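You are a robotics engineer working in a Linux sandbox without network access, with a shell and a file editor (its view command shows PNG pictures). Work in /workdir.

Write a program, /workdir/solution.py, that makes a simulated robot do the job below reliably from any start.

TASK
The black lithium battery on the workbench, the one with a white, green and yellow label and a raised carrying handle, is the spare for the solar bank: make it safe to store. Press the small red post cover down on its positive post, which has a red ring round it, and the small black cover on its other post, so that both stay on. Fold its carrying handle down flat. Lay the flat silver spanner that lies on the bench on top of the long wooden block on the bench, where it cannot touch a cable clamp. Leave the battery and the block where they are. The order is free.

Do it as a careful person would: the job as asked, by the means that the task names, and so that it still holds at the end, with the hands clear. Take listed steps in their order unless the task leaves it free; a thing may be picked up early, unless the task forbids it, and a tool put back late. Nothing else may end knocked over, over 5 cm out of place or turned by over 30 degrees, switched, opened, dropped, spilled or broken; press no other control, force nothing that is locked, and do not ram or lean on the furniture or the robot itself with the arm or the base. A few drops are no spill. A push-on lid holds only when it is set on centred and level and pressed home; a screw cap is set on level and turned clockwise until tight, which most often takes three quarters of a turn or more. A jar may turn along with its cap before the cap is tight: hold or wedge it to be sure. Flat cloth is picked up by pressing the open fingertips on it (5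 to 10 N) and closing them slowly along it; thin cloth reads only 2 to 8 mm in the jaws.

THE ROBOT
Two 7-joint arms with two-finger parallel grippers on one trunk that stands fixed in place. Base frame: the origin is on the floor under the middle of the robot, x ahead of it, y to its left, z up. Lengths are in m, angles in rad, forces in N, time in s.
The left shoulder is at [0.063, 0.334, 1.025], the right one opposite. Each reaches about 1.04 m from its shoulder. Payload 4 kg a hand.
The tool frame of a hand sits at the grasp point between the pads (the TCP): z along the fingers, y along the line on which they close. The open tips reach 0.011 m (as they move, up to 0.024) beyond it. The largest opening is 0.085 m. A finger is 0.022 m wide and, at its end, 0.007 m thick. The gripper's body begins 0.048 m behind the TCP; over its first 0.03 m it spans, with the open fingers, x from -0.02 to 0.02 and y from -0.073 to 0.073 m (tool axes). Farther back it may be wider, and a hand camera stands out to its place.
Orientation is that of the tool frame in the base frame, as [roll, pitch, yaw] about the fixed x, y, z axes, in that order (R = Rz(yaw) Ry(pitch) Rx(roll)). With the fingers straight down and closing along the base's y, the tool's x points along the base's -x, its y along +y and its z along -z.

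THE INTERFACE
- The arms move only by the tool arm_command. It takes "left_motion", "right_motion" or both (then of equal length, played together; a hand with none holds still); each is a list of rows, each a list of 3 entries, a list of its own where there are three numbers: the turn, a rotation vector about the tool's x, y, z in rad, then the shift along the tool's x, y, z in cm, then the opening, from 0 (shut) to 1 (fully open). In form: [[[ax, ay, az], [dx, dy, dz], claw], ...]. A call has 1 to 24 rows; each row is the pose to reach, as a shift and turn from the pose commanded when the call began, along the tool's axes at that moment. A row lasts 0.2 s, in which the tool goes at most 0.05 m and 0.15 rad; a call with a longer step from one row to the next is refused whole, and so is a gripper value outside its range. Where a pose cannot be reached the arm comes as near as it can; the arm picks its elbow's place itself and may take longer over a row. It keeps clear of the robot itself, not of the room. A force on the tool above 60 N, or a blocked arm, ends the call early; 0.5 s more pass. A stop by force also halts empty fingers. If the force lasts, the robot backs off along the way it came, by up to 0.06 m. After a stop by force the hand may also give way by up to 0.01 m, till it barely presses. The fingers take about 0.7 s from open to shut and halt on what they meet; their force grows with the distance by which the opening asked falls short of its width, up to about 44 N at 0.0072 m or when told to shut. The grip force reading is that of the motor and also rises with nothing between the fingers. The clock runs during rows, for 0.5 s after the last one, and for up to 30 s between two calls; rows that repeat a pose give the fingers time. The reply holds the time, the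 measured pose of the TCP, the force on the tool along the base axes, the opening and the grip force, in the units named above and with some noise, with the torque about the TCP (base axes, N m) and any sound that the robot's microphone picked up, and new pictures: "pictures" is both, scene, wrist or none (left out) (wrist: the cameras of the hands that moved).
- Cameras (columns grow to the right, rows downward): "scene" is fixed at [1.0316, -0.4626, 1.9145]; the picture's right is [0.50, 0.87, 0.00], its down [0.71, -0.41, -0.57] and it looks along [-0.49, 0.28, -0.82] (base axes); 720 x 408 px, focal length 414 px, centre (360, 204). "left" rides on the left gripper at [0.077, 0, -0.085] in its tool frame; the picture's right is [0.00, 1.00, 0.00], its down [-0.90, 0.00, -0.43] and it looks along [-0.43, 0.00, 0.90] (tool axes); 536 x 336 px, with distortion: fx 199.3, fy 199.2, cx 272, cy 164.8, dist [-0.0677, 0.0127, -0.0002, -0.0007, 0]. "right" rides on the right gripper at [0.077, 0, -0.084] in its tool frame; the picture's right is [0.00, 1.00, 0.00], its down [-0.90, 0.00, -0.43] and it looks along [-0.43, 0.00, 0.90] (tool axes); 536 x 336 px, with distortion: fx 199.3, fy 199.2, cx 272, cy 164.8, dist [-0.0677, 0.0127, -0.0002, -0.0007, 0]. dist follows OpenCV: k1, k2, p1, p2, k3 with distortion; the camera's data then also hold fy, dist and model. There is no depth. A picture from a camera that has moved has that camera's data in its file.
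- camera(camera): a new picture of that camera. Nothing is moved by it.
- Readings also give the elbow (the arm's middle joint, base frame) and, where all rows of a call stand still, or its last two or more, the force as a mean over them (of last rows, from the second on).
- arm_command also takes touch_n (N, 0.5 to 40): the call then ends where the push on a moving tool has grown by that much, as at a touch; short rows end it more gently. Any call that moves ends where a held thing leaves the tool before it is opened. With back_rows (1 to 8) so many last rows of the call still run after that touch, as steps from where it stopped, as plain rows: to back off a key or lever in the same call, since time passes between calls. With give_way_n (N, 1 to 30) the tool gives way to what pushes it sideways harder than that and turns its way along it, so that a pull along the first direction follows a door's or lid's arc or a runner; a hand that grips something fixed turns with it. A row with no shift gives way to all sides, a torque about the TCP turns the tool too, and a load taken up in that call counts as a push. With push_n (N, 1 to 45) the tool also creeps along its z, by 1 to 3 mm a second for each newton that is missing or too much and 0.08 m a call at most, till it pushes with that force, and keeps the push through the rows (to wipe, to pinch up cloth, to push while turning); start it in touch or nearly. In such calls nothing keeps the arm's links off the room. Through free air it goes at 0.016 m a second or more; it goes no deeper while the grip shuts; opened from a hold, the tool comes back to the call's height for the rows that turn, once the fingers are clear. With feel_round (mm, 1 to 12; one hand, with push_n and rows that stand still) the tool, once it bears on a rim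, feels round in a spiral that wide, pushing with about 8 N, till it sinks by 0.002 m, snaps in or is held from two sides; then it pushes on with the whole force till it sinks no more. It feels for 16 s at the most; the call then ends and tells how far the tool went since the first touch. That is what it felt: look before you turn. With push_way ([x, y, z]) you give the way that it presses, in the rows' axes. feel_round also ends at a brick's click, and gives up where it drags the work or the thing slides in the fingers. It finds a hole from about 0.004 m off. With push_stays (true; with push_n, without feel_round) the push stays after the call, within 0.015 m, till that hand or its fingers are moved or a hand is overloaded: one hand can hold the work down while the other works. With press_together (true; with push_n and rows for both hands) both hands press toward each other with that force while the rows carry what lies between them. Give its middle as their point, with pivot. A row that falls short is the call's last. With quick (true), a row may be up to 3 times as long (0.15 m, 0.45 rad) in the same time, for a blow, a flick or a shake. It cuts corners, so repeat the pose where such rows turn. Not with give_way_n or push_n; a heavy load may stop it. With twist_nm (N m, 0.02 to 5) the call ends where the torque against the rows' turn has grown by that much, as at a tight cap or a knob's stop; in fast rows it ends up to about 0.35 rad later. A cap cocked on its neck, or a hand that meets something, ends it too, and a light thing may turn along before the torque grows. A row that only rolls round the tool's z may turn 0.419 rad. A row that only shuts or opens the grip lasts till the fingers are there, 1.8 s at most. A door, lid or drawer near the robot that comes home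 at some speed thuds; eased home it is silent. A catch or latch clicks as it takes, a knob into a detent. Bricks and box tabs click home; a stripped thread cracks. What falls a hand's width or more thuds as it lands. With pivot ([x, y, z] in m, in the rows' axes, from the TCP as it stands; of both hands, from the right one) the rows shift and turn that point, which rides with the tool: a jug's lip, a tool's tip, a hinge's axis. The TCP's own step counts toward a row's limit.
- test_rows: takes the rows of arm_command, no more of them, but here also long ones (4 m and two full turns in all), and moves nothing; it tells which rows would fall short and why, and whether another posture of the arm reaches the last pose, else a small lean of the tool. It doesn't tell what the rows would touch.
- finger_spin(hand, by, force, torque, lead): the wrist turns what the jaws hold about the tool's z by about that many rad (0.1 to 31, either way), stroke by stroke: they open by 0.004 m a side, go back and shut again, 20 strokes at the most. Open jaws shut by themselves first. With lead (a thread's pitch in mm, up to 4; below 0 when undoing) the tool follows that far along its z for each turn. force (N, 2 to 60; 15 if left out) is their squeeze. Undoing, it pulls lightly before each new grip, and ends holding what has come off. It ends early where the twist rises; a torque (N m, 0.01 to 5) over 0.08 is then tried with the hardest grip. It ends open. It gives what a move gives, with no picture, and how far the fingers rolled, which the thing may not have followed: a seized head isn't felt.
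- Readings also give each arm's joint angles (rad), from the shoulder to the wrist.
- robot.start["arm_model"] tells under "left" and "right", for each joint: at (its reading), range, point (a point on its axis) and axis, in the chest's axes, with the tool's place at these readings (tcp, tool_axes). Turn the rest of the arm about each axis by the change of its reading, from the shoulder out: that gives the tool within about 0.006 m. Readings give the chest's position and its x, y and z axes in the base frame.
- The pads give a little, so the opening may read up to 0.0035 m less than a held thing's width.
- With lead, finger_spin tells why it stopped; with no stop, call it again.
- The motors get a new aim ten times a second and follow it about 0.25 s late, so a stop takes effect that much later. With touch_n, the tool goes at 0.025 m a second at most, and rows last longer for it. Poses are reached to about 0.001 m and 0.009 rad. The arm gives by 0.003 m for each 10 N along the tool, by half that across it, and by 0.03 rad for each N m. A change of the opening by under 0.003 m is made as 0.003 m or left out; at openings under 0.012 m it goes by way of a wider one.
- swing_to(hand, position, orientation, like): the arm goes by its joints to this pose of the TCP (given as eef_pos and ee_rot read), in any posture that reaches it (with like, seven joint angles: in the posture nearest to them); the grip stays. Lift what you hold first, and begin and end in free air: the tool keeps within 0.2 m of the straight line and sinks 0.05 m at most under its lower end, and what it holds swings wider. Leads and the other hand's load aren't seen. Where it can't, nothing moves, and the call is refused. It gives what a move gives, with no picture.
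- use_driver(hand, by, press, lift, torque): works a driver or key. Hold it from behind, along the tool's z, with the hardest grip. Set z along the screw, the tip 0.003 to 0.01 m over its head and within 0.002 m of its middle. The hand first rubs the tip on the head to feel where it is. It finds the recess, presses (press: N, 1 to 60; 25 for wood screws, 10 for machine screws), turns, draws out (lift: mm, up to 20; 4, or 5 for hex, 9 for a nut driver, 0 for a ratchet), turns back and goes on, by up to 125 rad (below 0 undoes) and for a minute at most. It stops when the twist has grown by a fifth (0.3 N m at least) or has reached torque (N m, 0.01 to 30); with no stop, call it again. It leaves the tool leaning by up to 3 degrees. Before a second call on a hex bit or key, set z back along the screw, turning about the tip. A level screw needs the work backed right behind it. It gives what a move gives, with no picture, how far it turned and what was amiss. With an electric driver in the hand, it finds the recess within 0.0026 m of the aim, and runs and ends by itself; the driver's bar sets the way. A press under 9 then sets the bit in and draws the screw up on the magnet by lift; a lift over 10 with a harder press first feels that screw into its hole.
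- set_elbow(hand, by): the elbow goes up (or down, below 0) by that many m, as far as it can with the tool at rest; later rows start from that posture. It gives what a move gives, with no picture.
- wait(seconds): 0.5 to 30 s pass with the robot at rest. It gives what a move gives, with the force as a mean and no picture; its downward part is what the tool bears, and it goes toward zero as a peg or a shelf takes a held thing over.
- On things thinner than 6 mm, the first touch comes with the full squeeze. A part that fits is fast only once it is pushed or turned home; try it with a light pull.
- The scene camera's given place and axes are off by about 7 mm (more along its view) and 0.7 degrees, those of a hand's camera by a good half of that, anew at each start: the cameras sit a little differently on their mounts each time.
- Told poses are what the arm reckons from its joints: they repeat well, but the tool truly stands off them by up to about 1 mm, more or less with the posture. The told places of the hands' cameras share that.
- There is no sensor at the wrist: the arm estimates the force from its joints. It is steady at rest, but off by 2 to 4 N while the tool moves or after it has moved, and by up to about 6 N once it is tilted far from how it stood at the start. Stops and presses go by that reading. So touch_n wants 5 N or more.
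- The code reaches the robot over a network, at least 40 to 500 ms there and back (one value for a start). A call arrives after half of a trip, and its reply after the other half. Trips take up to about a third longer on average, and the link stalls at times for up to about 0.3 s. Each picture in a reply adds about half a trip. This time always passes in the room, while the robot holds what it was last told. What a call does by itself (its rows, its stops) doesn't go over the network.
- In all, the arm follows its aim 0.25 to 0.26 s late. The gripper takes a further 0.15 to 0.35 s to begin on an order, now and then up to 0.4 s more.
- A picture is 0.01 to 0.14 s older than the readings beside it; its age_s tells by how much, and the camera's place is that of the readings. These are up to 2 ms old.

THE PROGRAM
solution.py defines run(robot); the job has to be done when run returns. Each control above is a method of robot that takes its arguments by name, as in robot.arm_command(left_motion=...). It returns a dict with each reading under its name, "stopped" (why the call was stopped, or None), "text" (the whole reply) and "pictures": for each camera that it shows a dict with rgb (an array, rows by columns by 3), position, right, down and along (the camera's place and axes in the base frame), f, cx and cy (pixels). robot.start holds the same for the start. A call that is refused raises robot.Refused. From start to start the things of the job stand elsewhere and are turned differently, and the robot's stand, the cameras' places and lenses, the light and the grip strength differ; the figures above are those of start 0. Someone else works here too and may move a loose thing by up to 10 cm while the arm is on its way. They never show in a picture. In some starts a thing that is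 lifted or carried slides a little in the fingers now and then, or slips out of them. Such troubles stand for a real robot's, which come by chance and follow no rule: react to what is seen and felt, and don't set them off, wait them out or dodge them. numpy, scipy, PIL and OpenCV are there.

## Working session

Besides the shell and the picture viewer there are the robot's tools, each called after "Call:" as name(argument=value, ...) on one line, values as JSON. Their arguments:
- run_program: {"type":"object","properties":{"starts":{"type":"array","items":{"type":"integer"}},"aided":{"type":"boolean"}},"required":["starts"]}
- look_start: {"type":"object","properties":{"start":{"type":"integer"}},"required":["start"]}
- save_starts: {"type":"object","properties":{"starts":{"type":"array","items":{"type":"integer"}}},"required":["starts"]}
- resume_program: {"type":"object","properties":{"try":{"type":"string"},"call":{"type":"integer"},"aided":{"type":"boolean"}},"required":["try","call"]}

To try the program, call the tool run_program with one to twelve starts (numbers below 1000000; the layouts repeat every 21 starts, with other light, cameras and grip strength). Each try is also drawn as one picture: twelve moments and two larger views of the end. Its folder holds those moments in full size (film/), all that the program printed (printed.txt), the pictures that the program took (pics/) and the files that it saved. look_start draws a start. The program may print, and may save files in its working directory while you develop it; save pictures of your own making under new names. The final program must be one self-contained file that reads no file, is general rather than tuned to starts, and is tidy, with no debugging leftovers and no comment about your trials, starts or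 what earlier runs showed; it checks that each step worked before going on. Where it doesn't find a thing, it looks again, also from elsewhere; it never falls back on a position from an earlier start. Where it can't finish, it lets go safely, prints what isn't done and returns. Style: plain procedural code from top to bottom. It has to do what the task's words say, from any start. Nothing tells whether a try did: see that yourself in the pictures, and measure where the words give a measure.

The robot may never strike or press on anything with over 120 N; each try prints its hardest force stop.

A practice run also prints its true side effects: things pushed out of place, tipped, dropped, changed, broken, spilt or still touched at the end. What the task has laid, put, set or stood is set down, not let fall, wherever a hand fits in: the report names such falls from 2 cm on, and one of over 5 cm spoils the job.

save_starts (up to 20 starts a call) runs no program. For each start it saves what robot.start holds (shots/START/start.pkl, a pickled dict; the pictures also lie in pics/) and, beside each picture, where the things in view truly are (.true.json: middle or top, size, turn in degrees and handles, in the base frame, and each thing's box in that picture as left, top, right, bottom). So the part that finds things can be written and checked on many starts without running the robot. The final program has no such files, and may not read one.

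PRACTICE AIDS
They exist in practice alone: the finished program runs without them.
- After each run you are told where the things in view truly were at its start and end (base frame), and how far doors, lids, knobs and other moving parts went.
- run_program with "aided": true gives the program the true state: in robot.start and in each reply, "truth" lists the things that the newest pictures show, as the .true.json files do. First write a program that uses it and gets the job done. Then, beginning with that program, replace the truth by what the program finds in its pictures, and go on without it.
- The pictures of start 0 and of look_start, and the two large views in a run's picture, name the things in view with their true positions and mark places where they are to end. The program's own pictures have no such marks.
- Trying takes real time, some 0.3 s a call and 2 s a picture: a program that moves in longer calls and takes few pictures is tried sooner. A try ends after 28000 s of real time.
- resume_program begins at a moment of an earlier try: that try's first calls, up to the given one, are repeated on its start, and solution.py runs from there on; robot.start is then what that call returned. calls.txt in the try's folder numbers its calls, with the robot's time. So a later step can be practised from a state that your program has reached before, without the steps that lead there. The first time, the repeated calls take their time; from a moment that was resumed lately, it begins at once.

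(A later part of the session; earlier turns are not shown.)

```bash
cd /workdir && ls -la . dev runs && cat dev/base.py dev/survey.py
```

```text
.:
total 36
drwxr-xr-x  7 agent agent 4096 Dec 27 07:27 .
drwxr-xr-x 22 root  root  4096 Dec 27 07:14 ..
drwxr-xr-x  2 agent agent 4096 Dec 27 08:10 dev
drwxr-xr-x  2 agent agent 4096 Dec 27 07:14 pics
drwxr-xr-x 28 agent agent 4096 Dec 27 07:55 runs
drwxr-xr-x 23 agent agent 4096 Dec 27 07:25 shots
-rw-r--r--  1 agent agent 6606 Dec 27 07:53 solution.py
drwxr-xr-x  3 agent agent 4096 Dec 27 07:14 start0

dev:
total 104
drwxr-xr-x 2 agent agent  4096 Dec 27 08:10 .
drwxr-xr-x 7 agent agent  4096 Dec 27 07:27 ..
-rw-r--r-- 1 agent agent  1660 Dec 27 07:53 base.py
-rw-r--r-- 1 agent agent 24357 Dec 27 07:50 cal.pkl
-rw-r--r-- 1 agent agent  1042 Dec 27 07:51 data.py
-rw-r--r-- 1 agent agent 14439 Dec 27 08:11 det.py
-rw-r--r-- 1 agent agent   816 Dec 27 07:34 mont.py
-rw-r--r-- 1 agent agent  1085 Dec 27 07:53 survey.py
-rw-r--r-- 1 agent agent   162 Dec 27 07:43 t1.py
-rw-r--r-- 1 agent agent   551 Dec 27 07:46 t2.py
-rw-r--r-- 1 agent agent  1635 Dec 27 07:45 t3.py
-rw-r--r-- 1 agent agent   835 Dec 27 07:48 t4.py
-rw-r--r-- 1 agent agent   669 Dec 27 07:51 t5.py
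-rw-r--r-- 1 agent agent   931 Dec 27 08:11 t6.py
-rw-r--r-- 1 agent agent   854 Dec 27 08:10 t7.py
-rw-r--r-- 1 agent agent  8514 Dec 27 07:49 vis.py

runs:
total 112
drwxr-xr-x 28 agent agent 4096 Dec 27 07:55 .
drwxr-xr-x  7 agent agent 4096 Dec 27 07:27 ..
drwxr-xr-x  4 agent agent 4096 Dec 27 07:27 003_start8
drwxr-xr-x  4 agent agent 4096 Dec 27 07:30 004_start8
drwxr-xr-x  4 agent agent 4096 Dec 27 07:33 005_start0
drwxr-xr-x  4 agent agent 4096 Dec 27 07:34 005_start11
drwxr-xr-x  4 agent agent 4096 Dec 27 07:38 006_start21
drwxr-xr-x  4 agent agent 4096 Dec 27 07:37 006_start22
drwxr-xr-x  4 agent agent 4096 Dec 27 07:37 006_start23
drwxr-xr-x  4 agent agent 4096 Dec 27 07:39 006_start24
drwxr-xr-x  4 agent agent 4096 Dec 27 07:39 006_start25
drwxr-xr-x  4 agent agent 4096 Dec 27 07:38 006_start26
drwxr-xr-x  4 agent agent 4096 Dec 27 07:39 006_start27
drwxr-xr-x  4 agent agent 4096 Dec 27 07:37 006_start28
drwxr-xr-x  4 agent agent 4096 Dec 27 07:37 006_start29
drwxr-xr-x  4 agent agent 4096 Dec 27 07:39 006_start30
drwxr-xr-x  4 agent agent 4096 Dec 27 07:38 006_start31
drwxr-xr-x  4 agent agent 4096 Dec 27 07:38 006_start32
drwxr-xr-x  4 agent agent 4096 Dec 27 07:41 007_start33
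drwxr-xr-x  4 agent agent 4096 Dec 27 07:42 007_start34
drwxr-xr-x  4 agent agent 4096 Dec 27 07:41 007_start35
drwxr-xr-x  4 agent agent 4096 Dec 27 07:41 007_start36
drwxr-xr-x  4 agent agent 4096 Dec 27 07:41 007_start37
drwxr-xr-x  4 agent agent 4096 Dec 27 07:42 007_start38
drwxr-xr-x  4 agent agent 4096 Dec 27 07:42 007_start39
drwxr-xr-x  4 agent agent 4096 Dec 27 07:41 007_start40
drwxr-xr-x  4 agent agent 4096 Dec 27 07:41 007_start41
drwxr-xr-x  4 agent agent 4096 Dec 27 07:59 008_start29
import pickle
import cv2
import numpy as np
from scipy.spatial.transform import Rotation as Rot

S = {}
LOG = []

def note(r):
    S["r"] = r
    return r

def pose(h):
    r = S["r"]
    return np.array(r[h + "_eef_pos"], float), Rot.from_euler("xyz", r[h + "_ee_rot"]).as_matrix()

def down(yaw=0.0, lean=0.0):
    return Rot.from_euler("z", yaw).as_matrix() @ Rot.from_euler("y", -lean).as_matrix() @ np.diag([1.0, -1.0, -1.0])

def swing(robot, h, p, R, like=None):
    kw = {} if like is None else dict(like=list(like))
    r = note(robot.swing_to(hand=h, position=list(map(float, p)), orientation=Rot.from_matrix(R).as_euler("xyz").tolist(), **kw))
    q, Q = pose(h)
    return r

def rows_to(h, p, R, claw, step=0.045, turn=0.13, n=None):
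    p0, R0 = pose(h)
    d = R0.T @ (np.asarray(p) - p0)
    w = Rot.from_matrix(R0.T @ R).as_rotvec()
    if n is None:
        n = max(1, int(np.ceil(max(np.linalg.norm(d) / step, np.linalg.norm(w) / turn))))
    return [[(w * k / n).tolist(), (d * 100 * k / n).tolist(), claw] for k in range(1, n + 1)]

def move(robot, h, p, R, claw=1.0, step=0.045, **kw):
    while True:
        rows = rows_to(h, p, R, claw, step)
        r = note(robot.arm_command(**{h + "_motion": rows[:24]}, **kw))
        if len(rows) <= 24 or r["stopped"]:
            break
    q, Q = pose(h)
    if S.get("loud"): print(h, np.round(p, 4), "err", np.round((q - p) * 1000, 1)); say(r, h)
    return r

def snap(robot, h, tag):
    r = robot.camera(camera=h)
    LOG.append(dict(tag=tag, hand=h, r=dict(S["r"], pictures=r["pictures"], truth=r.get("truth"))))
    return S["r"]

def save():
    pickle.dump(LOG, open("log.pkl", "wb"))

def survey(robot):
    note(robot.start)
    LOG.append(dict(tag="start", hand=None, r=dict(robot.start)))
    for h, s in (("left", 1), ("right", -1)):
        swing(robot, h, [0.48, s * 0.58, 1.20], down(0, 0.3), [-0.5, 0.2, 0, 1.0, 0, 1.8, 0])
    for h, s in (("left", 1), ("right", -1)):
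        views = [([0.48, s * 0.58, 1.20], down(0, 0.3)),
                 ([0.54, s * 0.42, 1.16], down(s * np.pi / 2, 0.1)),
                 ([0.48, s * 0.32, 1.21], down(0, 0.3)),
                 ([0.46, s * 0.08, 1.22], down(0, 0.3)),
                 ([0.54, s * 0.35, 1.16], down(-s * np.pi / 2, 0.0))]
        for k, (p, R) in enumerate(views):
            if k:
                move(robot, h, p, R)
            snap(robot, h, f"{h}{k}")
        swing(robot, h, [0.40, s * 0.55, 1.21], down(0, 0.1), [-0.6, 0.2, 0, 1.0, 0, 1.8, 0.6])
    print("survey done")

def say(r, h):
    print("   ", h, r[h + "_eef_pos"], r[h + "_ft_force"], r[h + "_opening"], r[h + "_finger_force"], r["stopped"], [l for l in r["text"].split("\n") if not l.startswith(("left", "right", "chest", "time"))])
```

```bash
cd /workdir && cat dev/vis.py && cat dev/data.py dev/t2.py dev/t6.py dev/mont.py
```

```text
import cv2
import numpy as np
from scipy.spatial.transform import Rotation as Rot

MOUNT = {"left": np.zeros(6), "right": np.zeros(6)}


def make_view(hand, picture, readings):
    view = dict(picture, hand=hand, slack=np.zeros(6), tcp=np.array(readings[hand + "_eef_pos"], float),
                tool=Rot.from_euler("xyz", readings[hand + "_ee_rot"]).as_matrix(), opening=readings[hand + "_opening"])
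    view["told"] = Rot.from_matrix(np.column_stack([picture[k] for k in ("right", "down", "along")])).as_matrix()
    view["K"] = np.array([[picture["f"], 0, picture["cx"]], [0, picture.get("fy", picture["f"]), picture["cy"]], [0, 0, 1.0]])
    view["dist"] = np.array(picture.get("dist", np.zeros(5)), float)
    return view


def camera_pose(view):
    mount = MOUNT[view["hand"]] + view["slack"]
    return view["position"] + view["told"] @ mount[:3], view["told"] @ Rot.from_rotvec(mount[3:]).as_matrix()


def project(view, points):
    origin, axes = camera_pose(view)
    q = (np.asarray(points, float) - origin) @ axes
    depth = np.maximum(q[..., 2], 1e-3)
    x, y = np.clip(q[..., 0] / depth, -3, 3), np.clip(q[..., 1] / depth, -3, 3)
    k1, k2, p1, p2, k3 = view["dist"]
    r2 = x * x + y * y
    gain = 1 + r2 * (k1 + r2 * (k2 + r2 * k3))
    u = x * gain + 2 * p1 * x * y + p2 * (r2 + 2 * x * x)
    v = y * gain + p1 * (r2 + 2 * y * y) + 2 * p2 * x * y
    K = view["K"]
    return np.stack([K[0, 0] * u + K[0, 2], K[1, 1] * v + K[1, 2]], -1) - 0.5


def lens_rays(view, pixels):
    pixels = np.asarray(pixels, float).reshape(-1, 1, 2) + 0.5
    flat = cv2.undistortPointsIter(pixels, view["K"], view["dist"], None, None, (cv2.TERM_CRITERIA_COUNT, 20, 0))[:, 0]
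    return np.column_stack([flat, np.ones(len(flat))])


def on_plane(view, rays, z):
    origin, axes = camera_pose(view)
    d = rays @ axes.T
    return origin + d * ((z - origin[2]) / d[:, 2])[:, None]


def free_pixels(view):
    half = view["opening"] / 2
    tip = 0.026 - 0.012 * (view["opening"] / 0.085) ** 2
    mask = np.full(view["rgb"].shape[:2], 255, np.uint8)
    for side in (-1, 1):
        finger = [(x, side * y, z) for x in (-0.013, 0.013) for y in (half - 0.002, half + 0.016) for z in (tip, tip - 0.05)]
        links = [(x, side * y, z) for x in (-0.021, 0.021) for y, z in
                 ((half - 0.002, tip - 0.04), (half + 0.034, tip - 0.035), (0.078, -0.075), (0.0, -0.075))]
        for part in (finger, links):
            outline = project(view, view["tcp"] + np.array(part) @ view["tool"].T)
            cv2.fillConvexPoly(mask, cv2.convexHull(np.round(outline).astype(np.int32)), 0)
    mask[int(project(view, view["tcp"] + view["tool"] @ [0.0, 0, -0.045])[1]):] = 0
    return mask


def grid(centre, size, step, z, yaw=0.0):
    a = (np.arange(int(round(size[0] / step)) + 1) * step - size[0] / 2)[:, None, None]
    b = (np.arange(int(round(size[1] / step)) + 1) * step - size[1] / 2)[None, :, None]
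    c, s = np.cos(yaw), np.sin(yaw)
    return np.array([centre[0], centre[1], z]) + a * np.array([c, s, 0]) + b * np.array([-s, c, 0])


def sample(view, points, image=None):
    pixels = project(view, points).astype(np.float32)
    image = view["rgb"].astype(np.float32) if image is None else image
    return (cv2.remap(image, pixels, None, cv2.INTER_LINEAR, borderMode=cv2.BORDER_REPLICATE),
            cv2.remap(free_pixels(view), pixels, None, cv2.INTER_LINEAR) == 255)


def blur(image, sigma):
    return cv2.GaussianBlur(image, (0, 0), sigma)


def grain(view, points, fine=0.8, coarse=5.0):
    grey, seen = sample(view, points, np.log(view["rgb"].astype(np.float32).mean(2) + 12))
    detail = blur(grey, fine) - blur(grey, coarse)
    detail /= np.sqrt(blur(detail * detail, coarse)) + 0.02
    return detail * seen, seen


def find_bench_height(views):
    heights = np.arange(0.65, 0.95, 0.01)
    agreement = []
    for z in heights:
        maps = np.array([grain(v, grid((0.65, 0.0), (0.7, 1.6), 0.008, z), 0.8, 3.0)[0] for v in views])
        agreement.append((maps.sum(0) ** 2 - (maps ** 2).sum(0)).sum())
    return heights[int(np.argmax(agreement))]


def colour_channels(rgb):
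    log = np.log(rgb.astype(np.float32) + 10)
    return np.dstack([log.mean(2), log[..., 0] - log[..., 2], log[..., 0] + log[..., 2] - 2 * log[..., 1]])


def bare_wood(channels, seen):
    warm = seen & (channels[..., 1] > 0.3)
    if warm.sum() < 50:
        return warm
    return seen & (np.abs(channels - np.median(channels[warm], 0)) < [0.6, 0.28, 0.25]).all(2)


def bench_matches(views, z):
    step, size = 0.002, (17, 17)
    points = grid((0.65, 0.0), (0.7, 1.7), step, z)
    maps = []
    for view in views:
        detail, seen = grain(view, points)
        origin = camera_pose(view)[0]
        seen &= np.linalg.norm(points[..., :2] - origin[:2], axis=-1) < 1.1 * (origin[2] - z)
        wood = bare_wood(colour_channels(sample(view, points)[0]), seen)
        maps.append((np.clip(128 + 50 * detail, 0, 255).astype(np.uint8), cv2.blur(wood.astype(np.float32), (23, 23)) > 0.96))
    matches = []
    for i, j in ((i, j) for i in range(len(views)) for j in range(i)):
        (first, wood_first), (second, wood_second) = maps[i], maps[j]
        a = cv2.goodFeaturesToTrack(first, 200, 0.05, 8, mask=(wood_first & wood_second).astype(np.uint8), blockSize=11)
        if a is None:
            continue
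        b = cv2.calcOpticalFlowPyrLK(first, second, a, None, winSize=size, maxLevel=2)[0]
        pairs, weights = [], []
        for p, q in zip(a[:, 0], b[:, 0]):
            if np.linalg.norm(p - q) < 12:
                patch, other = cv2.getRectSubPix(first, size, p), cv2.getRectSubPix(second, size, q)
                if cv2.matchTemplate(patch, other, cv2.TM_CCOEFF_NORMED)[0, 0] > 0.75:
                    slopes = np.array(np.gradient((patch.astype(float) + other) / 2)).reshape(2, -1)
                    shape = slopes @ slopes.T
                    pairs.append((p, q))
                    weights.append(np.linalg.cholesky(shape / np.trace(shape) + 1e-6 * np.eye(2)).T)
        if len(pairs) >= 5:
            spots = points[0, 0] + np.pad(np.array(pairs)[..., ::-1] * step, ((0, 0), (0, 0), (0, 1)))
            ends = [(k, lens_rays(views[k], project(views[k], spots[:, n]))) for n, k in enumerate((i, j))]
            matches.append((ends, np.array(weights)))
    return matches


def plane_point_rates(view, rays, z):
    origin, axes = camera_pose(view)
    spots = on_plane(view, rays, z)
    arm = spots - origin
    slope = arm[:, :2] / arm[:, 2:]
    flatten = np.concatenate([np.tile(np.eye(2), (len(arm), 1, 1)), -slope[..., None]], 2)
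    turned = np.stack([np.cross(axes[:, k], arm) for k in range(3)], 2)
    return spots[:, :2], np.concatenate([flatten @ axes, flatten @ turned], 2), slope


def calibrate(views, z, rounds=(0.002, 0.0008, 0.0004)):
    count = 13 + 6 * len(views)
    spread = np.r_[np.tile([0.003] * 3 + [0.006] * 3, 2), 1.0, np.tile([ST] * 3 + [SR] * 3, len(views))]
    for scale in rounds:
        matches = bench_matches(views, z)
        for _ in range(5):
            state = np.r_[MOUNT["left"], MOUNT["right"], 0.0, np.concatenate([v["slack"] for v in views])]
            normal, pull, misses = np.diag(spread ** -2.0), -state / spread ** 2, []
            for ends, weights in matches:
                miss, rates = 0.0, np.zeros((len(weights), 2, count))
                for sign, (k, rays) in zip((1, -1), ends):
                    spots, by_pose, by_height = plane_point_rates(views[k], rays, z)
                    first = 0 if views[k]["hand"] == "left" else 6
                    rates[..., first:first + 6] += sign * by_pose
                    rates[..., 13 + 6 * k:19 + 6 * k] += sign * by_pose
                    rates[..., 12] += sign * by_height
                    miss = miss + sign * spots
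                miss, rates = (weights @ miss[..., None])[..., 0], weights @ rates
                length = np.linalg.norm(miss, axis=1)
                weighted = (rates / (scale ** 2 + length ** 2)[:, None, None]).reshape(-1, count) * WT
                normal += weighted.T @ rates.reshape(-1, count)
                pull -= weighted.T @ miss.ravel()
                misses += list(length)
            state += np.linalg.solve(normal, pull)
            MOUNT["left"], MOUNT["right"], z = state[:6], state[6:12], z + state[12]
            for k, view in enumerate(views):
                view["slack"] = state[13 + 6 * k:19 + 6 * k]
    return z, len(misses), np.median(misses)
ST,SR,WT=0.0005,0.0015,0.3
import pickle,glob,sys,numpy as np
sys.path.insert(0,'/workdir/dev')
from mont import mont
def load(d, make_view):
    L=pickle.load(open(d+'/log.pkl','rb'))
    V=[];T={}
    for e in L:
        r=e['r']
        for t in r.get('truth') or []: T.setdefault(t['name'],t)
        if e['tag']=='start':
            if 'pictures' in r:
                for h in ('left','right'):
                    v=make_view(h,r['pictures'][h],r); v['tag']='start'; V.append(v)
        elif e['hand'] in ('left','right'):
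            v=make_view(e['hand'],r['pictures'][e['hand']],r); v['tag']=e['tag']; V.append(v)
    return V,T
SURV=sorted(glob.glob('/workdir/runs/006_*')+glob.glob('/workdir/runs/007_*'))
def flip(im):
    im=np.clip(im,0,255).astype(np.uint8)
    return np.ascontiguousarray(im[::-1,::-1,::-1] if im.ndim==3 else im[::-1,::-1])
def loadcal(d, vis):
    cal=pickle.load(open('/workdir/dev/cal.pkl','rb'))
    V,T=load(d,vis.make_view)
    vis.MOUNT.update(cal[d][0])
    for v,s in zip(V,cal[d][2]): v['slack']=s
    return V,T,cal[d][1]
from data import *
import vis,time
from vis import *
np.set_printoptions(precision=1,suppress=True,linewidth=200)
out={}
for d in SURV:
    V,T=load(d,make_view)
    MOUNT['left']=np.zeros(6);MOUNT['right']=np.zeros(6)
    t=time.time()
    z0=find_bench_height(V)
    z,n,m=calibrate(V,z0)
    out[d]=(dict(MOUNT),z,[v['slack'] for v in V]); SL=np.array([v['slack'] for v in V])*1000
    print(d[-7:],'%.2f %.4f'%(z0,z),n,'%.2f'%(m*1000),MOUNT['left']*1000,MOUNT['right']*1000,'%.1fs'%(time.time()-t),SL.std(0))
pickle.dump(out,open('cal.pkl','wb'))
from data import *
import vis,time
from det import *
np.set_printoptions(precision=3,suppress=True,linewidth=200)
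wrap=lambda a,p: (a+p/2)%p-p/2
for n,d in enumerate(SURV):
    V,T,z=loadcal(d,vis); WORLD['bench']=z
    for v in V: prepare(v)
    tb=T['lithium battery']; WORLD['battery']=np.r_[tb['centre'][:2],np.radians(tb['yaw'])]
    s=d[-2:]; t=time.time()
    for col in ('red','black'):
        f=find_covers(V,col); s+=' | %s %s '%(col[0],f[0][1])+' '.join('%.2f,%.2f'%(x[0],x[2]) for x in f[:2])
    f=find_spanner(V); ts=T['spanner']
    s+=' | sp %s %.0f %.2f/%.2f'%(np.round((f[0][0][:2]-ts['centre'][:2])*1000),wrap(np.degrees(f[0][0][2])-ts['yaw'],360),f[0][1],f[1][1])
    f=find_block(V); ts=T['long wood block']
    s+=' | bl %s %.0f '%(np.round((f[0][1][:2]-ts['centre'][:2])*1000),wrap(np.degrees(f[0][1][2])-ts['yaw'],180))+' '.join('%.2f,%.2f'%(x[0],x[2]) for x in f[:2])
    print(s,'%.0fs'%(time.time()-t))
import sys,cv2,numpy as np,glob,pickle
def mont(ims,n=3,out='/tmp/m.png'):
    ims=list(ims)
    H=max(i.shape[0] for i in ims); W=max(i.shape[1] for i in ims)
    ims=[np.pad(i if i.ndim==3 else np.dstack([i]*3),((0,H-i.shape[0]),(0,W-i.shape[1]),(0,0))) for i in ims]
    while len(ims)%n: ims.append(np.zeros_like(ims[0]))
    cv2.imwrite(out,np.vstack([np.hstack(ims[i:i+n]) for i in range(0,len(ims),n)]))
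if __name__=='__main__':
    fs=[f for f in sorted(glob.glob(sys.argv[1]+'/pics/*.png')) if 'scene' not in f and '/000' not in f]
    a=int(sys.argv[2]) if len(sys.argv)>2 else 0
    b=int(sys.argv[3]) if len(sys.argv)>3 else a+12
    print(len(fs))
    ims=[]
    for f in fs[a:b]:
        im=cv2.imread(f); cv2.putText(im,f.split('/')[-1][:-4],(4,330),0,0.5,(0,255,255),1); ims.append(im)
    mont(ims)
```

```bash
cd /workdir && cat dev/det.py; cat solution.py | tail -120
```

```text
from vis import *
from scipy.optimize import minimize

BATTERY_SIZE = np.array([0.174, 0.342, 0.190])
POSTS = {"red": np.array([0.056, 0.129, 0.193]), "black": np.array([0.056, -0.129, 0.193])}
DISPLAY_MIDDLE, DISPLAY_SIZE = np.array([0.049, -0.012, 0.190]), (0.019, 0.048)
COVER_RADIUS, COVER_HEIGHT = 0.013, 0.024
SPANNER_LENGTH, SPANNER_WIDTH, SPANNER_HEIGHT = 0.173, 0.013, 0.006
BLOCK_SIZE = np.array([0.200, 0.089, 0.038])
WORK_MIDDLE, WORK_SIZE = (0.55, 0.0), (0.7, 1.8)
WORLD = {}


def turn_z(angle):
    return Rot.from_euler("z", angle).as_matrix()


def placed(place, points):
    return np.asarray(points) @ turn_z(place[2]).T + [place[0], place[1], WORLD["bench"]]


def prepare(view):
    view["channels"] = colour_channels(blur(view["rgb"].astype(np.float32), 0.6))
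    view["free"] = free_pixels(view)
    return view


def read(view, points):
    pixels = project(view, points).astype(np.float32)
    flat = pixels.reshape(-1, 2) if pixels.ndim != 3 else pixels
    flat = flat[None] if flat.ndim == 2 else flat
    values = cv2.remap(view["channels"], flat, None, cv2.INTER_LINEAR, borderMode=cv2.BORDER_REPLICATE)
    seen = cv2.remap(view["free"], flat, None, cv2.INTER_LINEAR) == 255
    return values.reshape(pixels.shape[:-1] + (3,)), seen.reshape(pixels.shape[:-1])


def top_maps(views, height, step, middle=WORK_MIDDLE, size=WORK_SIZE, slant=1.3):
    points = grid(middle, size, step, WORLD["bench"] + height)
    maps = []
    for view in views:
        values, seen = read(view, points)
        offset = points - camera_pose(view)[0]
        seen &= np.linalg.norm(offset[..., :2], axis=-1) < -slant * offset[..., 2]
        if seen.any():
            maps.append((values, seen))
    return points, maps


def kernel_axes(reach, step, yaw):
    ticks = np.arange(-int(reach / step) - 1, int(reach / step) + 2) * step
    x, y = np.meshgrid(ticks, ticks, indexing="ij")
    return x * np.cos(yaw) + y * np.sin(yaw), y * np.cos(yaw) - x * np.sin(yaw)


def soft_box(a, b, length, width, step):
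    return np.clip((length / 2 - abs(a)) / step + 0.5, 0, 1) * np.clip((width / 2 - abs(b)) / step + 0.5, 0, 1)


def mean_under(image, kernel):
    return cv2.filter2D(image.astype(np.float32), -1, (kernel / kernel.sum()).astype(np.float32), borderType=cv2.BORDER_CONSTANT)


def circle(middle, radius, count=32):
    angles = np.arange(count) * 2 * np.pi / count
    outward = np.column_stack([np.cos(angles), np.sin(angles), np.zeros(count)])
    return middle + radius * outward, outward


def rectangle(middle, size, spacing):
    points, outward = [], []
    for axis in (0, 1):
        for side in (-1, 1):
            count = max(3, int(size[1 - axis] / spacing))
            for t in np.linspace(-0.42, 0.42, count):
                points.append(middle + side * size[axis] / 2 * np.eye(3)[axis] + t * size[1 - axis] * np.eye(3)[1 - axis])
                outward.append(side * np.eye(3)[axis])
    return np.array(points), np.array(outward)


def climb(score, guess, steps):
    guess, steps = np.array(guess, float), np.array(steps, float)
    simplex = np.vstack([np.zeros(len(guess)), np.eye(len(guess))])
    best = minimize(lambda x: -score(guess + x * steps), simplex[0], method="Nelder-Mead",
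                    options={"initial_simplex": simplex, "xatol": 0.02, "fatol": 1e-4, "maxfev": 250})
    return guess + best.x * steps, -best.fun


def battery_outline():
    parts = [(rectangle(DISPLAY_MIDDLE, DISPLAY_SIZE, 0.003), (1.5, 0, 0))]
    for colour, post in POSTS.items():
        parts.append((circle(post, 0.008, 12), (1, 0, 0)))
        parts.append((circle(post - [0, 0, 0.019], 0.0165, 24), (1.5, 0, 0)))
    parts.append((circle(POSTS["red"] - [0, 0, 0.023], 0.021, 32), (0, 1, 1)))
    return (np.concatenate([p[0][0] for p in parts]), np.concatenate([p[0][1] for p in parts]),
            np.concatenate([np.tile(p[1], (len(p[0][0]), 1)) for p in parts]))


def fit_battery(views, guess, reaches=(0.004, 0.0015)):
    points, outward, mix = battery_outline()

    def score(place, reach):
        total, count = 0.0, 0
        for view in views:
            values, seen = read(view, placed(place, np.array([points - reach * outward, points + reach * outward])))
            seen = seen.all(0)
            total += np.tanh(((values[0] - values[1]) * mix).sum(1))[seen].sum()
            count += seen.sum()
        return total / max(count, 60)

    for reach in reaches:
        guess, quality = climb(lambda place: score(place, reach), guess, [reach, reach, 8 * reach])
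    return guess, quality


def find_battery(views):
    step = 0.005
    points, maps = top_maps(views, BATTERY_SIZE[2], step)
    weight = sum(seen for _, seen in maps) + 0.01
    grey = sum(seen * np.clip((0.5 - values[..., 1]) / 0.25, 0, 1) for values, seen in maps) / weight
    spots = sum(seen * np.clip(blur(values[..., 0], 0.7) - blur(values[..., 0], 5), -0.1, 0.7) for values, seen in maps) / weight
    red = sum(seen * np.clip(values[..., 2] - 0.1, 0, 0.4) for values, seen in maps) / weight
    found = []
    for yaw in np.radians(np.arange(0, 360, 5)):
        a, b = kernel_axes(0.19, step, yaw)
        display = soft_box(a - DISPLAY_MIDDLE[0], b - DISPLAY_MIDDLE[1], *DISPLAY_SIZE, step)
        radii = {colour: np.hypot(a - post[0], b - post[1]) for colour, post in POSTS.items()}
        score = mean_under(grey, soft_box(a, b, 0.15, 0.30, step)) * (
            mean_under(spots * grey, display) + mean_under(spots, (radii["red"] < 0.014) | (radii["black"] < 0.014))
            + mean_under(red, radii["red"] < 0.025) - mean_under(red, radii["black"] < 0.025))
        best = np.unravel_index(score.argmax(), score.shape)
        found.append((score[best], *points[best][:2], yaw))
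    best = max(found)
    return fit_battery(views, best[1:]) + (best[0],)


def behind_battery(view, points):
    place = WORLD["battery"]
    origin = camera_pose(view)[0]
    hidden = np.zeros(points.shape[:-1], bool)
    for share in np.linspace(0, 1, 8):
        t = share * (WORLD["bench"] + BATTERY_SIZE[2] - points[..., 2:]) / (origin[2] - points[..., 2:])
        local = (points + np.clip(t, 0, 1) * (origin - points) - placed(place, [0, 0, 0])) @ turn_z(place[2])
        hidden |= (np.abs(local[..., :2]) < BATTERY_SIZE[:2] / 2 + 0.003).all(-1)
    return hidden


def bench_maps(views, height, step, middle, size):
    points = grid(middle, size, step, WORLD["bench"] + height)
    maps = []
    for view in views:
        values, seen = read(view, points)
        offset = points - camera_pose(view)[0]
        slant = np.linalg.norm(offset[..., :2], axis=-1) / -offset[..., 2]
        seen &= slant < 1.2
        seen[seen] = ~behind_battery(view, points[seen])
        maps.append((values, seen / (1 + 2 * slant ** 2)))
    return points, maps


def standing_out(values, size):
    low = np.array([2.3, -1.5, -1.5])
    coded = np.clip((values - low) * 72, 0, 255).round().astype(np.uint8)
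    return values - low - cv2.medianBlur(coded, size) / 72


def fused(maps, measure):
    return sum(weight * measure(values) for values, weight in maps) / (sum(weight for _, weight in maps) + 0.05)


def likeness(image, shape, support, floor):
    share = shape[support > 0].mean()
    mean = mean_under(image, support)
    spread = np.sqrt(np.maximum(mean_under(image * image, support) - mean * mean, 0) + floor ** 2)
    return (mean_under(image, shape) - mean) * np.sqrt(share / (1 - share)) / spread


def peaks(scores, points, yaws, count, apart):
    scores = np.array(scores)
    score, found = scores.max(0), []
    for _ in range(count):
        i, j = np.unravel_index(score.argmax(), score.shape)
        found.append((float(score[i, j]), np.r_[points[i, j, :2], yaws[scores[:, i, j].argmax()]]))
        score[np.linalg.norm(points - points[i, j], axis=-1) < apart] = -9
    return found


def coverness(change, colour):
    if colour == "red":
        return np.clip((change[..., 2] - 0.1) / 0.4, 0, 1)
    return np.clip(-(change[..., 0] + change[..., 1] / 2) / 0.5, 0, 1) * np.clip(-change[..., 1] / 0.25, 0, 1)


def cover_contrast(view, colour, middle, axis=(0, 0, 1), reach=0.0015):
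    origin = camera_pose(view)[0]
    sight = (middle - origin) / np.linalg.norm(middle - origin)
    axis = np.asarray(axis, float)
    across = np.cross(sight, axis + [1e-4, 2e-4, 0])
    across /= np.linalg.norm(across)
    along = np.cross(across, sight)
    angles = (np.arange(32) + 0.5) * np.pi / 16
    outward = np.outer(np.cos(angles), across) + np.outer(np.sin(angles), np.cross(across, axis))
    outward *= np.sign((np.cross(across, axis) @ along) or 1)
    ends = np.sign(outward @ along) * np.sign(axis @ along)
    rim = middle + COVER_RADIUS * outward + np.outer(ends, axis) * COVER_HEIGHT / 2
    squash = max(abs(sight @ axis), 0.05)
    normal = np.outer(outward @ across, across) * squash + np.outer(outward @ along, along) / squash
    normal /= np.linalg.norm(normal, axis=1, keepdims=True)
    reach = max(reach, 1.5 * np.linalg.norm(middle - origin) / view["f"])
    values, seen = read(view, np.array([rim - reach * normal, rim + reach * normal]))
    change = values[0] - values[1]
    contrast = 2.5 * change[:, 2] if colour == "red" else -2 * change[:, 0] - 1.5 * change[:, 1]
    return np.tanh(contrast), seen.all(0)


def fit_cover(views, colour, guess, base=0.0):
    def score(spot, reach):
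        middle = np.r_[spot, WORLD["bench"] + base + COVER_HEIGHT / 2]
        parts = [cover_contrast(view, colour, middle, reach=reach) for view in views]
        return sum(c[seen].sum() for c, seen in parts) / max(sum(seen.sum() for _, seen in parts), 24)

    for reach in (0.004, 0.0012):
        guess, quality = climb(lambda spot: score(spot, reach), guess[:2], [reach, reach])
    return guess, quality


def clear_views(views, point):
    point = np.array([point])
    return [view for view in views if read(view, point)[1].all() and not behind_battery(view, point).any()
            and np.linalg.norm((point - view["position"])[0, :2]) < 1.2 * (view["position"][2] - point[0, 2])]


def find_covers(views, colour, middle=WORK_MIDDLE, size=WORK_SIZE):
    step = 0.003
    points, maps = bench_maps(views, COVER_HEIGHT / 2, step, middle, size)
    like = fused(maps, lambda values: coverness(standing_out(values, 25), colour))
    radius = np.hypot(*kernel_axes(0.04, step, 0))
    score = likeness(like, np.clip((0.014 - radius) / step + 0.5, 0, 1), radius < 0.04, 0.1)
    found = []
    for match, place in peaks([score], points, [0], 3, 0.04):
        near = clear_views(views, np.r_[place[:2], points[0, 0, 2]])
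        found.append((match,) + fit_cover(near, colour, place))
    return found


def spanner_shape(a, b, step):
    ring, fork = np.hypot(a + 0.075, b), np.hypot(a - 0.071, b)
    return np.max([soft_box(a + 0.003, b, 0.128, SPANNER_WIDTH, step), np.clip((0.0025 - abs(ring - 0.009)) / step + 0.5, 0, 1),
                   np.clip((0.0145 - fork) / step + 0.5, 0, 1) * (1 - soft_box(a - 0.083, b, 0.03, 0.013, step))], 0)


def find_spanner(views, middle=WORK_MIDDLE, size=WORK_SIZE, base=0.0):
    step = 0.003
    points, maps = bench_maps(views, base + SPANNER_HEIGHT / 2, step, middle, size)

    def steel(values):
        change = standing_out(values, 17)
        return np.clip(-change[..., 1], -0.05, 0.45) * np.clip((change[..., 0] + 0.7) / 0.4, 0, 1)

    image = fused(maps, steel).astype(np.float32)
    yaws = np.radians(np.arange(0, 180, 4))
    scores = []
    for yaw in yaws:
        a, b = kernel_axes(0.115, step, yaw)
        shape = (spanner_shape(a, b, step) + spanner_shape(-a, b, step)) / 2
        scores.append(likeness(image, shape, soft_box(a, b, 0.21, 0.045, step), 0.04))
    a, b = np.meshgrid(np.arange(-0.1, 0.1, 0.002), np.arange(-0.02, 0.0201, 0.002))
    shape = spanner_shape(a, b, step)
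    shape = (shape - shape.mean()) / shape.std()

    def score(place):
        spots = placed(place, np.dstack([a, b, 0 * a])) - points[0, 0]
        patch = cv2.remap(image, (spots[..., 1::-1] / step).astype(np.float32), None, cv2.INTER_LINEAR)
        return (patch * shape).mean() / np.hypot(patch.std(), 0.04)

    found = [max((climb(score, place + [0, 0, flip], [0.004, 0.004, 0.03]) for flip in (0, np.pi)), key=lambda fit: fit[1])
             for _, place in peaks(scores, points, yaws, 3, 0.06)]
    return sorted(found, key=lambda fit: -fit[1])


def agreement(views, height, step, middle, size):
    points, maps = bench_maps(views, height, step, middle, size)
    details, count = [], sum(weight > 0 for _, weight in maps)
    for values, weight in maps:
        detail = blur(values[..., 0], 0.7) - blur(values[..., 0], 3)
        details.append((weight > 0) * detail / (np.sqrt(blur(detail * detail, 3)) + 0.005))
    details = np.array(details)
    return points, maps, (details.sum(0) ** 2 - (details ** 2).sum(0)) / (count * (count - 1) + 0.5)


def fit_block(views, guess):
    points, outward = rectangle(np.array([0, 0, BLOCK_SIZE[2]]), BLOCK_SIZE, 0.005)

    def score(place, reach):
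        pairs = placed(place, np.array([points - reach * outward, points + reach * outward]))
        total, count = 0.0, 0
        for view in views:
            values, seen = read(view, pairs)
            total += np.tanh(4 * np.linalg.norm(values[0] - values[1], axis=1))[seen.all(0)].sum()
            count += seen.all(0).sum()
        return total / max(count, len(points) * 0.7)

    for reach in (0.005, 0.0025):
        guess, quality = climb(lambda place: score(place, reach), guess, [reach, reach, 10 * reach])
    return guess, quality


def find_block(views, middle=WORK_MIDDLE, size=WORK_SIZE):
    step = 0.004
    points, maps, raised = agreement(views, BLOCK_SIZE[2], step, middle, size)
    level = agreement(views, 0.0, step, middle, size)[2]
    wooden = fused(maps, lambda values: np.clip(values[..., 1] / 0.3, 0, 1) * np.clip((0.6 - values[..., 2]) / 0.2, 0, 1))
    evidence = wooden * (raised - 0.5 * level + 0.3)
    yaws = np.radians(np.arange(0, 180, 4))
    scores = []
    for yaw in yaws:
        a, b = kernel_axes(0.135, step, yaw)
        top = soft_box(a, b, *(BLOCK_SIZE[:2] + 0.008), step)
        scores.append(mean_under(evidence, top) - mean_under(evidence, soft_box(a, b, *(BLOCK_SIZE[:2] + 0.04), step) - top))
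    return [(match,) + fit_block(clear_views(views, placed(place, [0, 0, BLOCK_SIZE[2]])), place) for match, place in peaks(scores, points, yaws, 2, 0.12)]
        rows = rows_to(h, p, R, claw, step)
        r = note(robot.arm_command(**{h + "_motion": rows[:24]}, **kw))
        if len(rows) <= 24 or r["stopped"]:
            break
    q, Q = pose(h)
    if S.get("loud"): print(h, np.round(p, 4), "err", np.round((q - p) * 1000, 1)); say(r, h)
    return r

def snap(robot, h, tag):
    r = robot.camera(camera=h)
    LOG.append(dict(tag=tag, hand=h, r=dict(S["r"], pictures=r["pictures"], truth=r.get("truth"))))
    return S["r"]

def save():
    pickle.dump(LOG, open("log.pkl", "wb"))

def survey(robot):
    note(robot.start)
    LOG.append(dict(tag="start", hand=None, r=dict(robot.start)))
    for h, s in (("left", 1), ("right", -1)):
        swing(robot, h, [0.48, s * 0.58, 1.20], down(0, 0.3), [-0.5, 0.2, 0, 1.0, 0, 1.8, 0])
    for h, s in (("left", 1), ("right", -1)):
        views = [([0.48, s * 0.58, 1.20], down(0, 0.3)),
                 ([0.54, s * 0.42, 1.16], down(s * np.pi / 2, 0.1)),
                 ([0.48, s * 0.32, 1.21], down(0, 0.3)),
                 ([0.46, s * 0.08, 1.22], down(0, 0.3)),
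                 ([0.54, s * 0.35, 1.16], down(-s * np.pi / 2, 0.0))]
        for k, (p, R) in enumerate(views):
            if k:
                move(robot, h, p, R)
            snap(robot, h, f"{h}{k}")
        swing(robot, h, [0.40, s * 0.55, 1.21], down(0, 0.1), [-0.6, 0.2, 0, 1.0, 0, 1.8, 0.6])
    print("survey done")

def say(r, h):
    print("   ", h, r[h + "_eef_pos"], r[h + "_ft_force"], r[h + "_opening"], r[h + "_finger_force"], r["stopped"], [l for l in r["text"].split("\n") if not l.startswith(("left", "right", "chest", "time"))])

def run(robot):
    survey(robot)
    S["loud"] = 1
    T = {t["name"]: t for t in robot.start["truth"]}
    b = T["lithium battery"]
    yaw = np.radians(b["yaw"])
    B = lambda x, y, z: np.array([b["centre"][0], b["centre"][1], 0.82]) + Rot.from_euler("z", yaw).apply([x, y, z])
    h = "left"
    R = down(yaw + np.pi)
    move(robot, h, B(0.02, 0, 0.32), R, 0.0)
    snap(robot, h, "handle0")
    move(robot, h, B(0.02, 0, 0.226 + 0.024), R, 0.0, step=0.02)
    move(robot, h, B(-0.02, 0, 0.226 + 0.024), R, 0.0, step=0.005)
    snap(robot, h, "handle1")
    print([t for t in LOG[-1]["r"]["truth"] if "handle" in t["name"]])
    move(robot, h, B(-0.062, 0, 0.226 + 0.024), R, 0.0, step=0.005)
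    snap(robot, h, "handle2")
    print([t.get("now") for t in LOG[-1]["r"]["truth"] if "handle" in t["name"]])
    move(robot, h, B(-0.062, 0, 0.195 + 0.024), R, 0.0, step=0.003, touch_n=8)
    move(robot, h, B(-0.03, 0, 0.32), R, 1.0)
    snap(robot, h, "handle3")
    print([t.get("now") for t in LOG[-1]["r"]["truth"] if "handle" in t["name"]])
    move(robot, h, [0.40, 0.55, 1.21], down(0, 0.1))
    for h, c, post, cy in (("right", [0.54, -0.12], B(0.056, 0.129, 0.193), -np.pi / 2), ("left", [0.53, 0.45], B(0.056, -0.129, 0.193), np.pi / 2)):
        R = down(cy)
        move(robot, h, [*c, 1.08], R, 0.6)
        snap(robot, h, "cover0")
        move(robot, h, [*c, 0.93], R, 0.6)
        snap(robot, h, "cover1")
        move(robot, h, [*c, 0.875], R, 0.6)
        snap(robot, h, "cover2")
        move(robot, h, [*c, 0.846], R, 0.6, step=0.01)
        move(robot, h, [*c, 0.846], R, 0.0)
        snap(robot, h, "cover3")
        move(robot, h, [*c, 1.08], R, 0.0)
        R = down(0)
        move(robot, h, post + [-0.03, 0, 0.07], R, 0.0)
        snap(robot, h, "post0")
        move(robot, h, post + [-0.035, 0, 0.04], R, 0.0)
        snap(robot, h, "post1")
        move(robot, h, post + [0, 0, 0.033], R, 0.0)
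        move(robot, h, post + [0, 0, 0.033], R, 0.0)
        snap(robot, h, "post2")
        print([t for t in LOG[-1]["r"]["truth"] if "cover" in t["name"]])
        for k in range(10):
            r = note(robot.arm_command(**{h + "_motion": [[[0, 0, 0], [0, 0, 0.2], 0], [[0, 0, 0], [0, 0, 0.4], 0], [[0, 0, 0], [0, 0, 0.4], 0], [[0, 0, 0], [0, 0, 0.4], 0]]}))
            say(r, h)
            if r[h + "_ft_force"][2] > 30: break
        snap(robot, h, "post3")
        print([t for t in LOG[-1]["r"]["truth"] if "cover" in t["name"]])
        r = note(robot.arm_command(**{h + "_motion": [[[0, 0, 0], [0, 0, -0.8], 0]] * 2 + [[[0, 0, 0], [0, 0, -0.8], 0.45]] * 4}))
        say(r, h)
        move(robot, h, post + [0, 0, 0.06], R, 0.45, step=0.01)
        snap(robot, h, "post4")
        print([t for t in LOG[-1]["r"]["truth"] if "cover" in t["name"]])
        move(robot, h, [0.40, 0.55 * np.sign(cy), 1.21], down(0, 0.1))
    h = "right"
    s = T["spanner"]; k = T["long wood block"]
    wrap = lambda a: (a + np.pi / 2) % np.pi - np.pi / 2
    R = down(wrap(np.radians(s["yaw"])))
    c = s["centre"][:2]
    move(robot, h, [*c, 1.0], R, 0.5)
    snap(robot, h, "sp0")
    move(robot, h, [*c, 0.90], R, 0.4)
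    snap(robot, h, "sp1")
    move(robot, h, [*c, 0.855], R, 0.4)
    move(robot, h, [*c, 0.83], R, 0.4, step=0.003, touch_n=6)
    p = pose(h)[0]
    move(robot, h, p + [0, 0, 0.004], R, 0.4)
    move(robot, h, pose(h)[0], R, 0.0)
    snap(robot, h, "sp2")
    move(robot, h, [*c, 0.95], R, 0.0, step=0.02)
    snap(robot, h, "sp3")
    R = down(wrap(np.radians(k["yaw"])))
    c = k["centre"][:2]
    move(robot, h, [*c, 0.95], R, 0.0, step=0.02)
    snap(robot, h, "sp4")
    move(robot, h, [*c, 0.895], R, 0.0, step=0.02)
    move(robot, h, [*c, 0.87], R, 0.0, step=0.003, touch_n=6)
    move(robot, h, pose(h)[0], R, 0.35)
    move(robot, h, [*c, 1.0], R, 0.35, step=0.02)
    snap(robot, h, "sp5")
    save()
```

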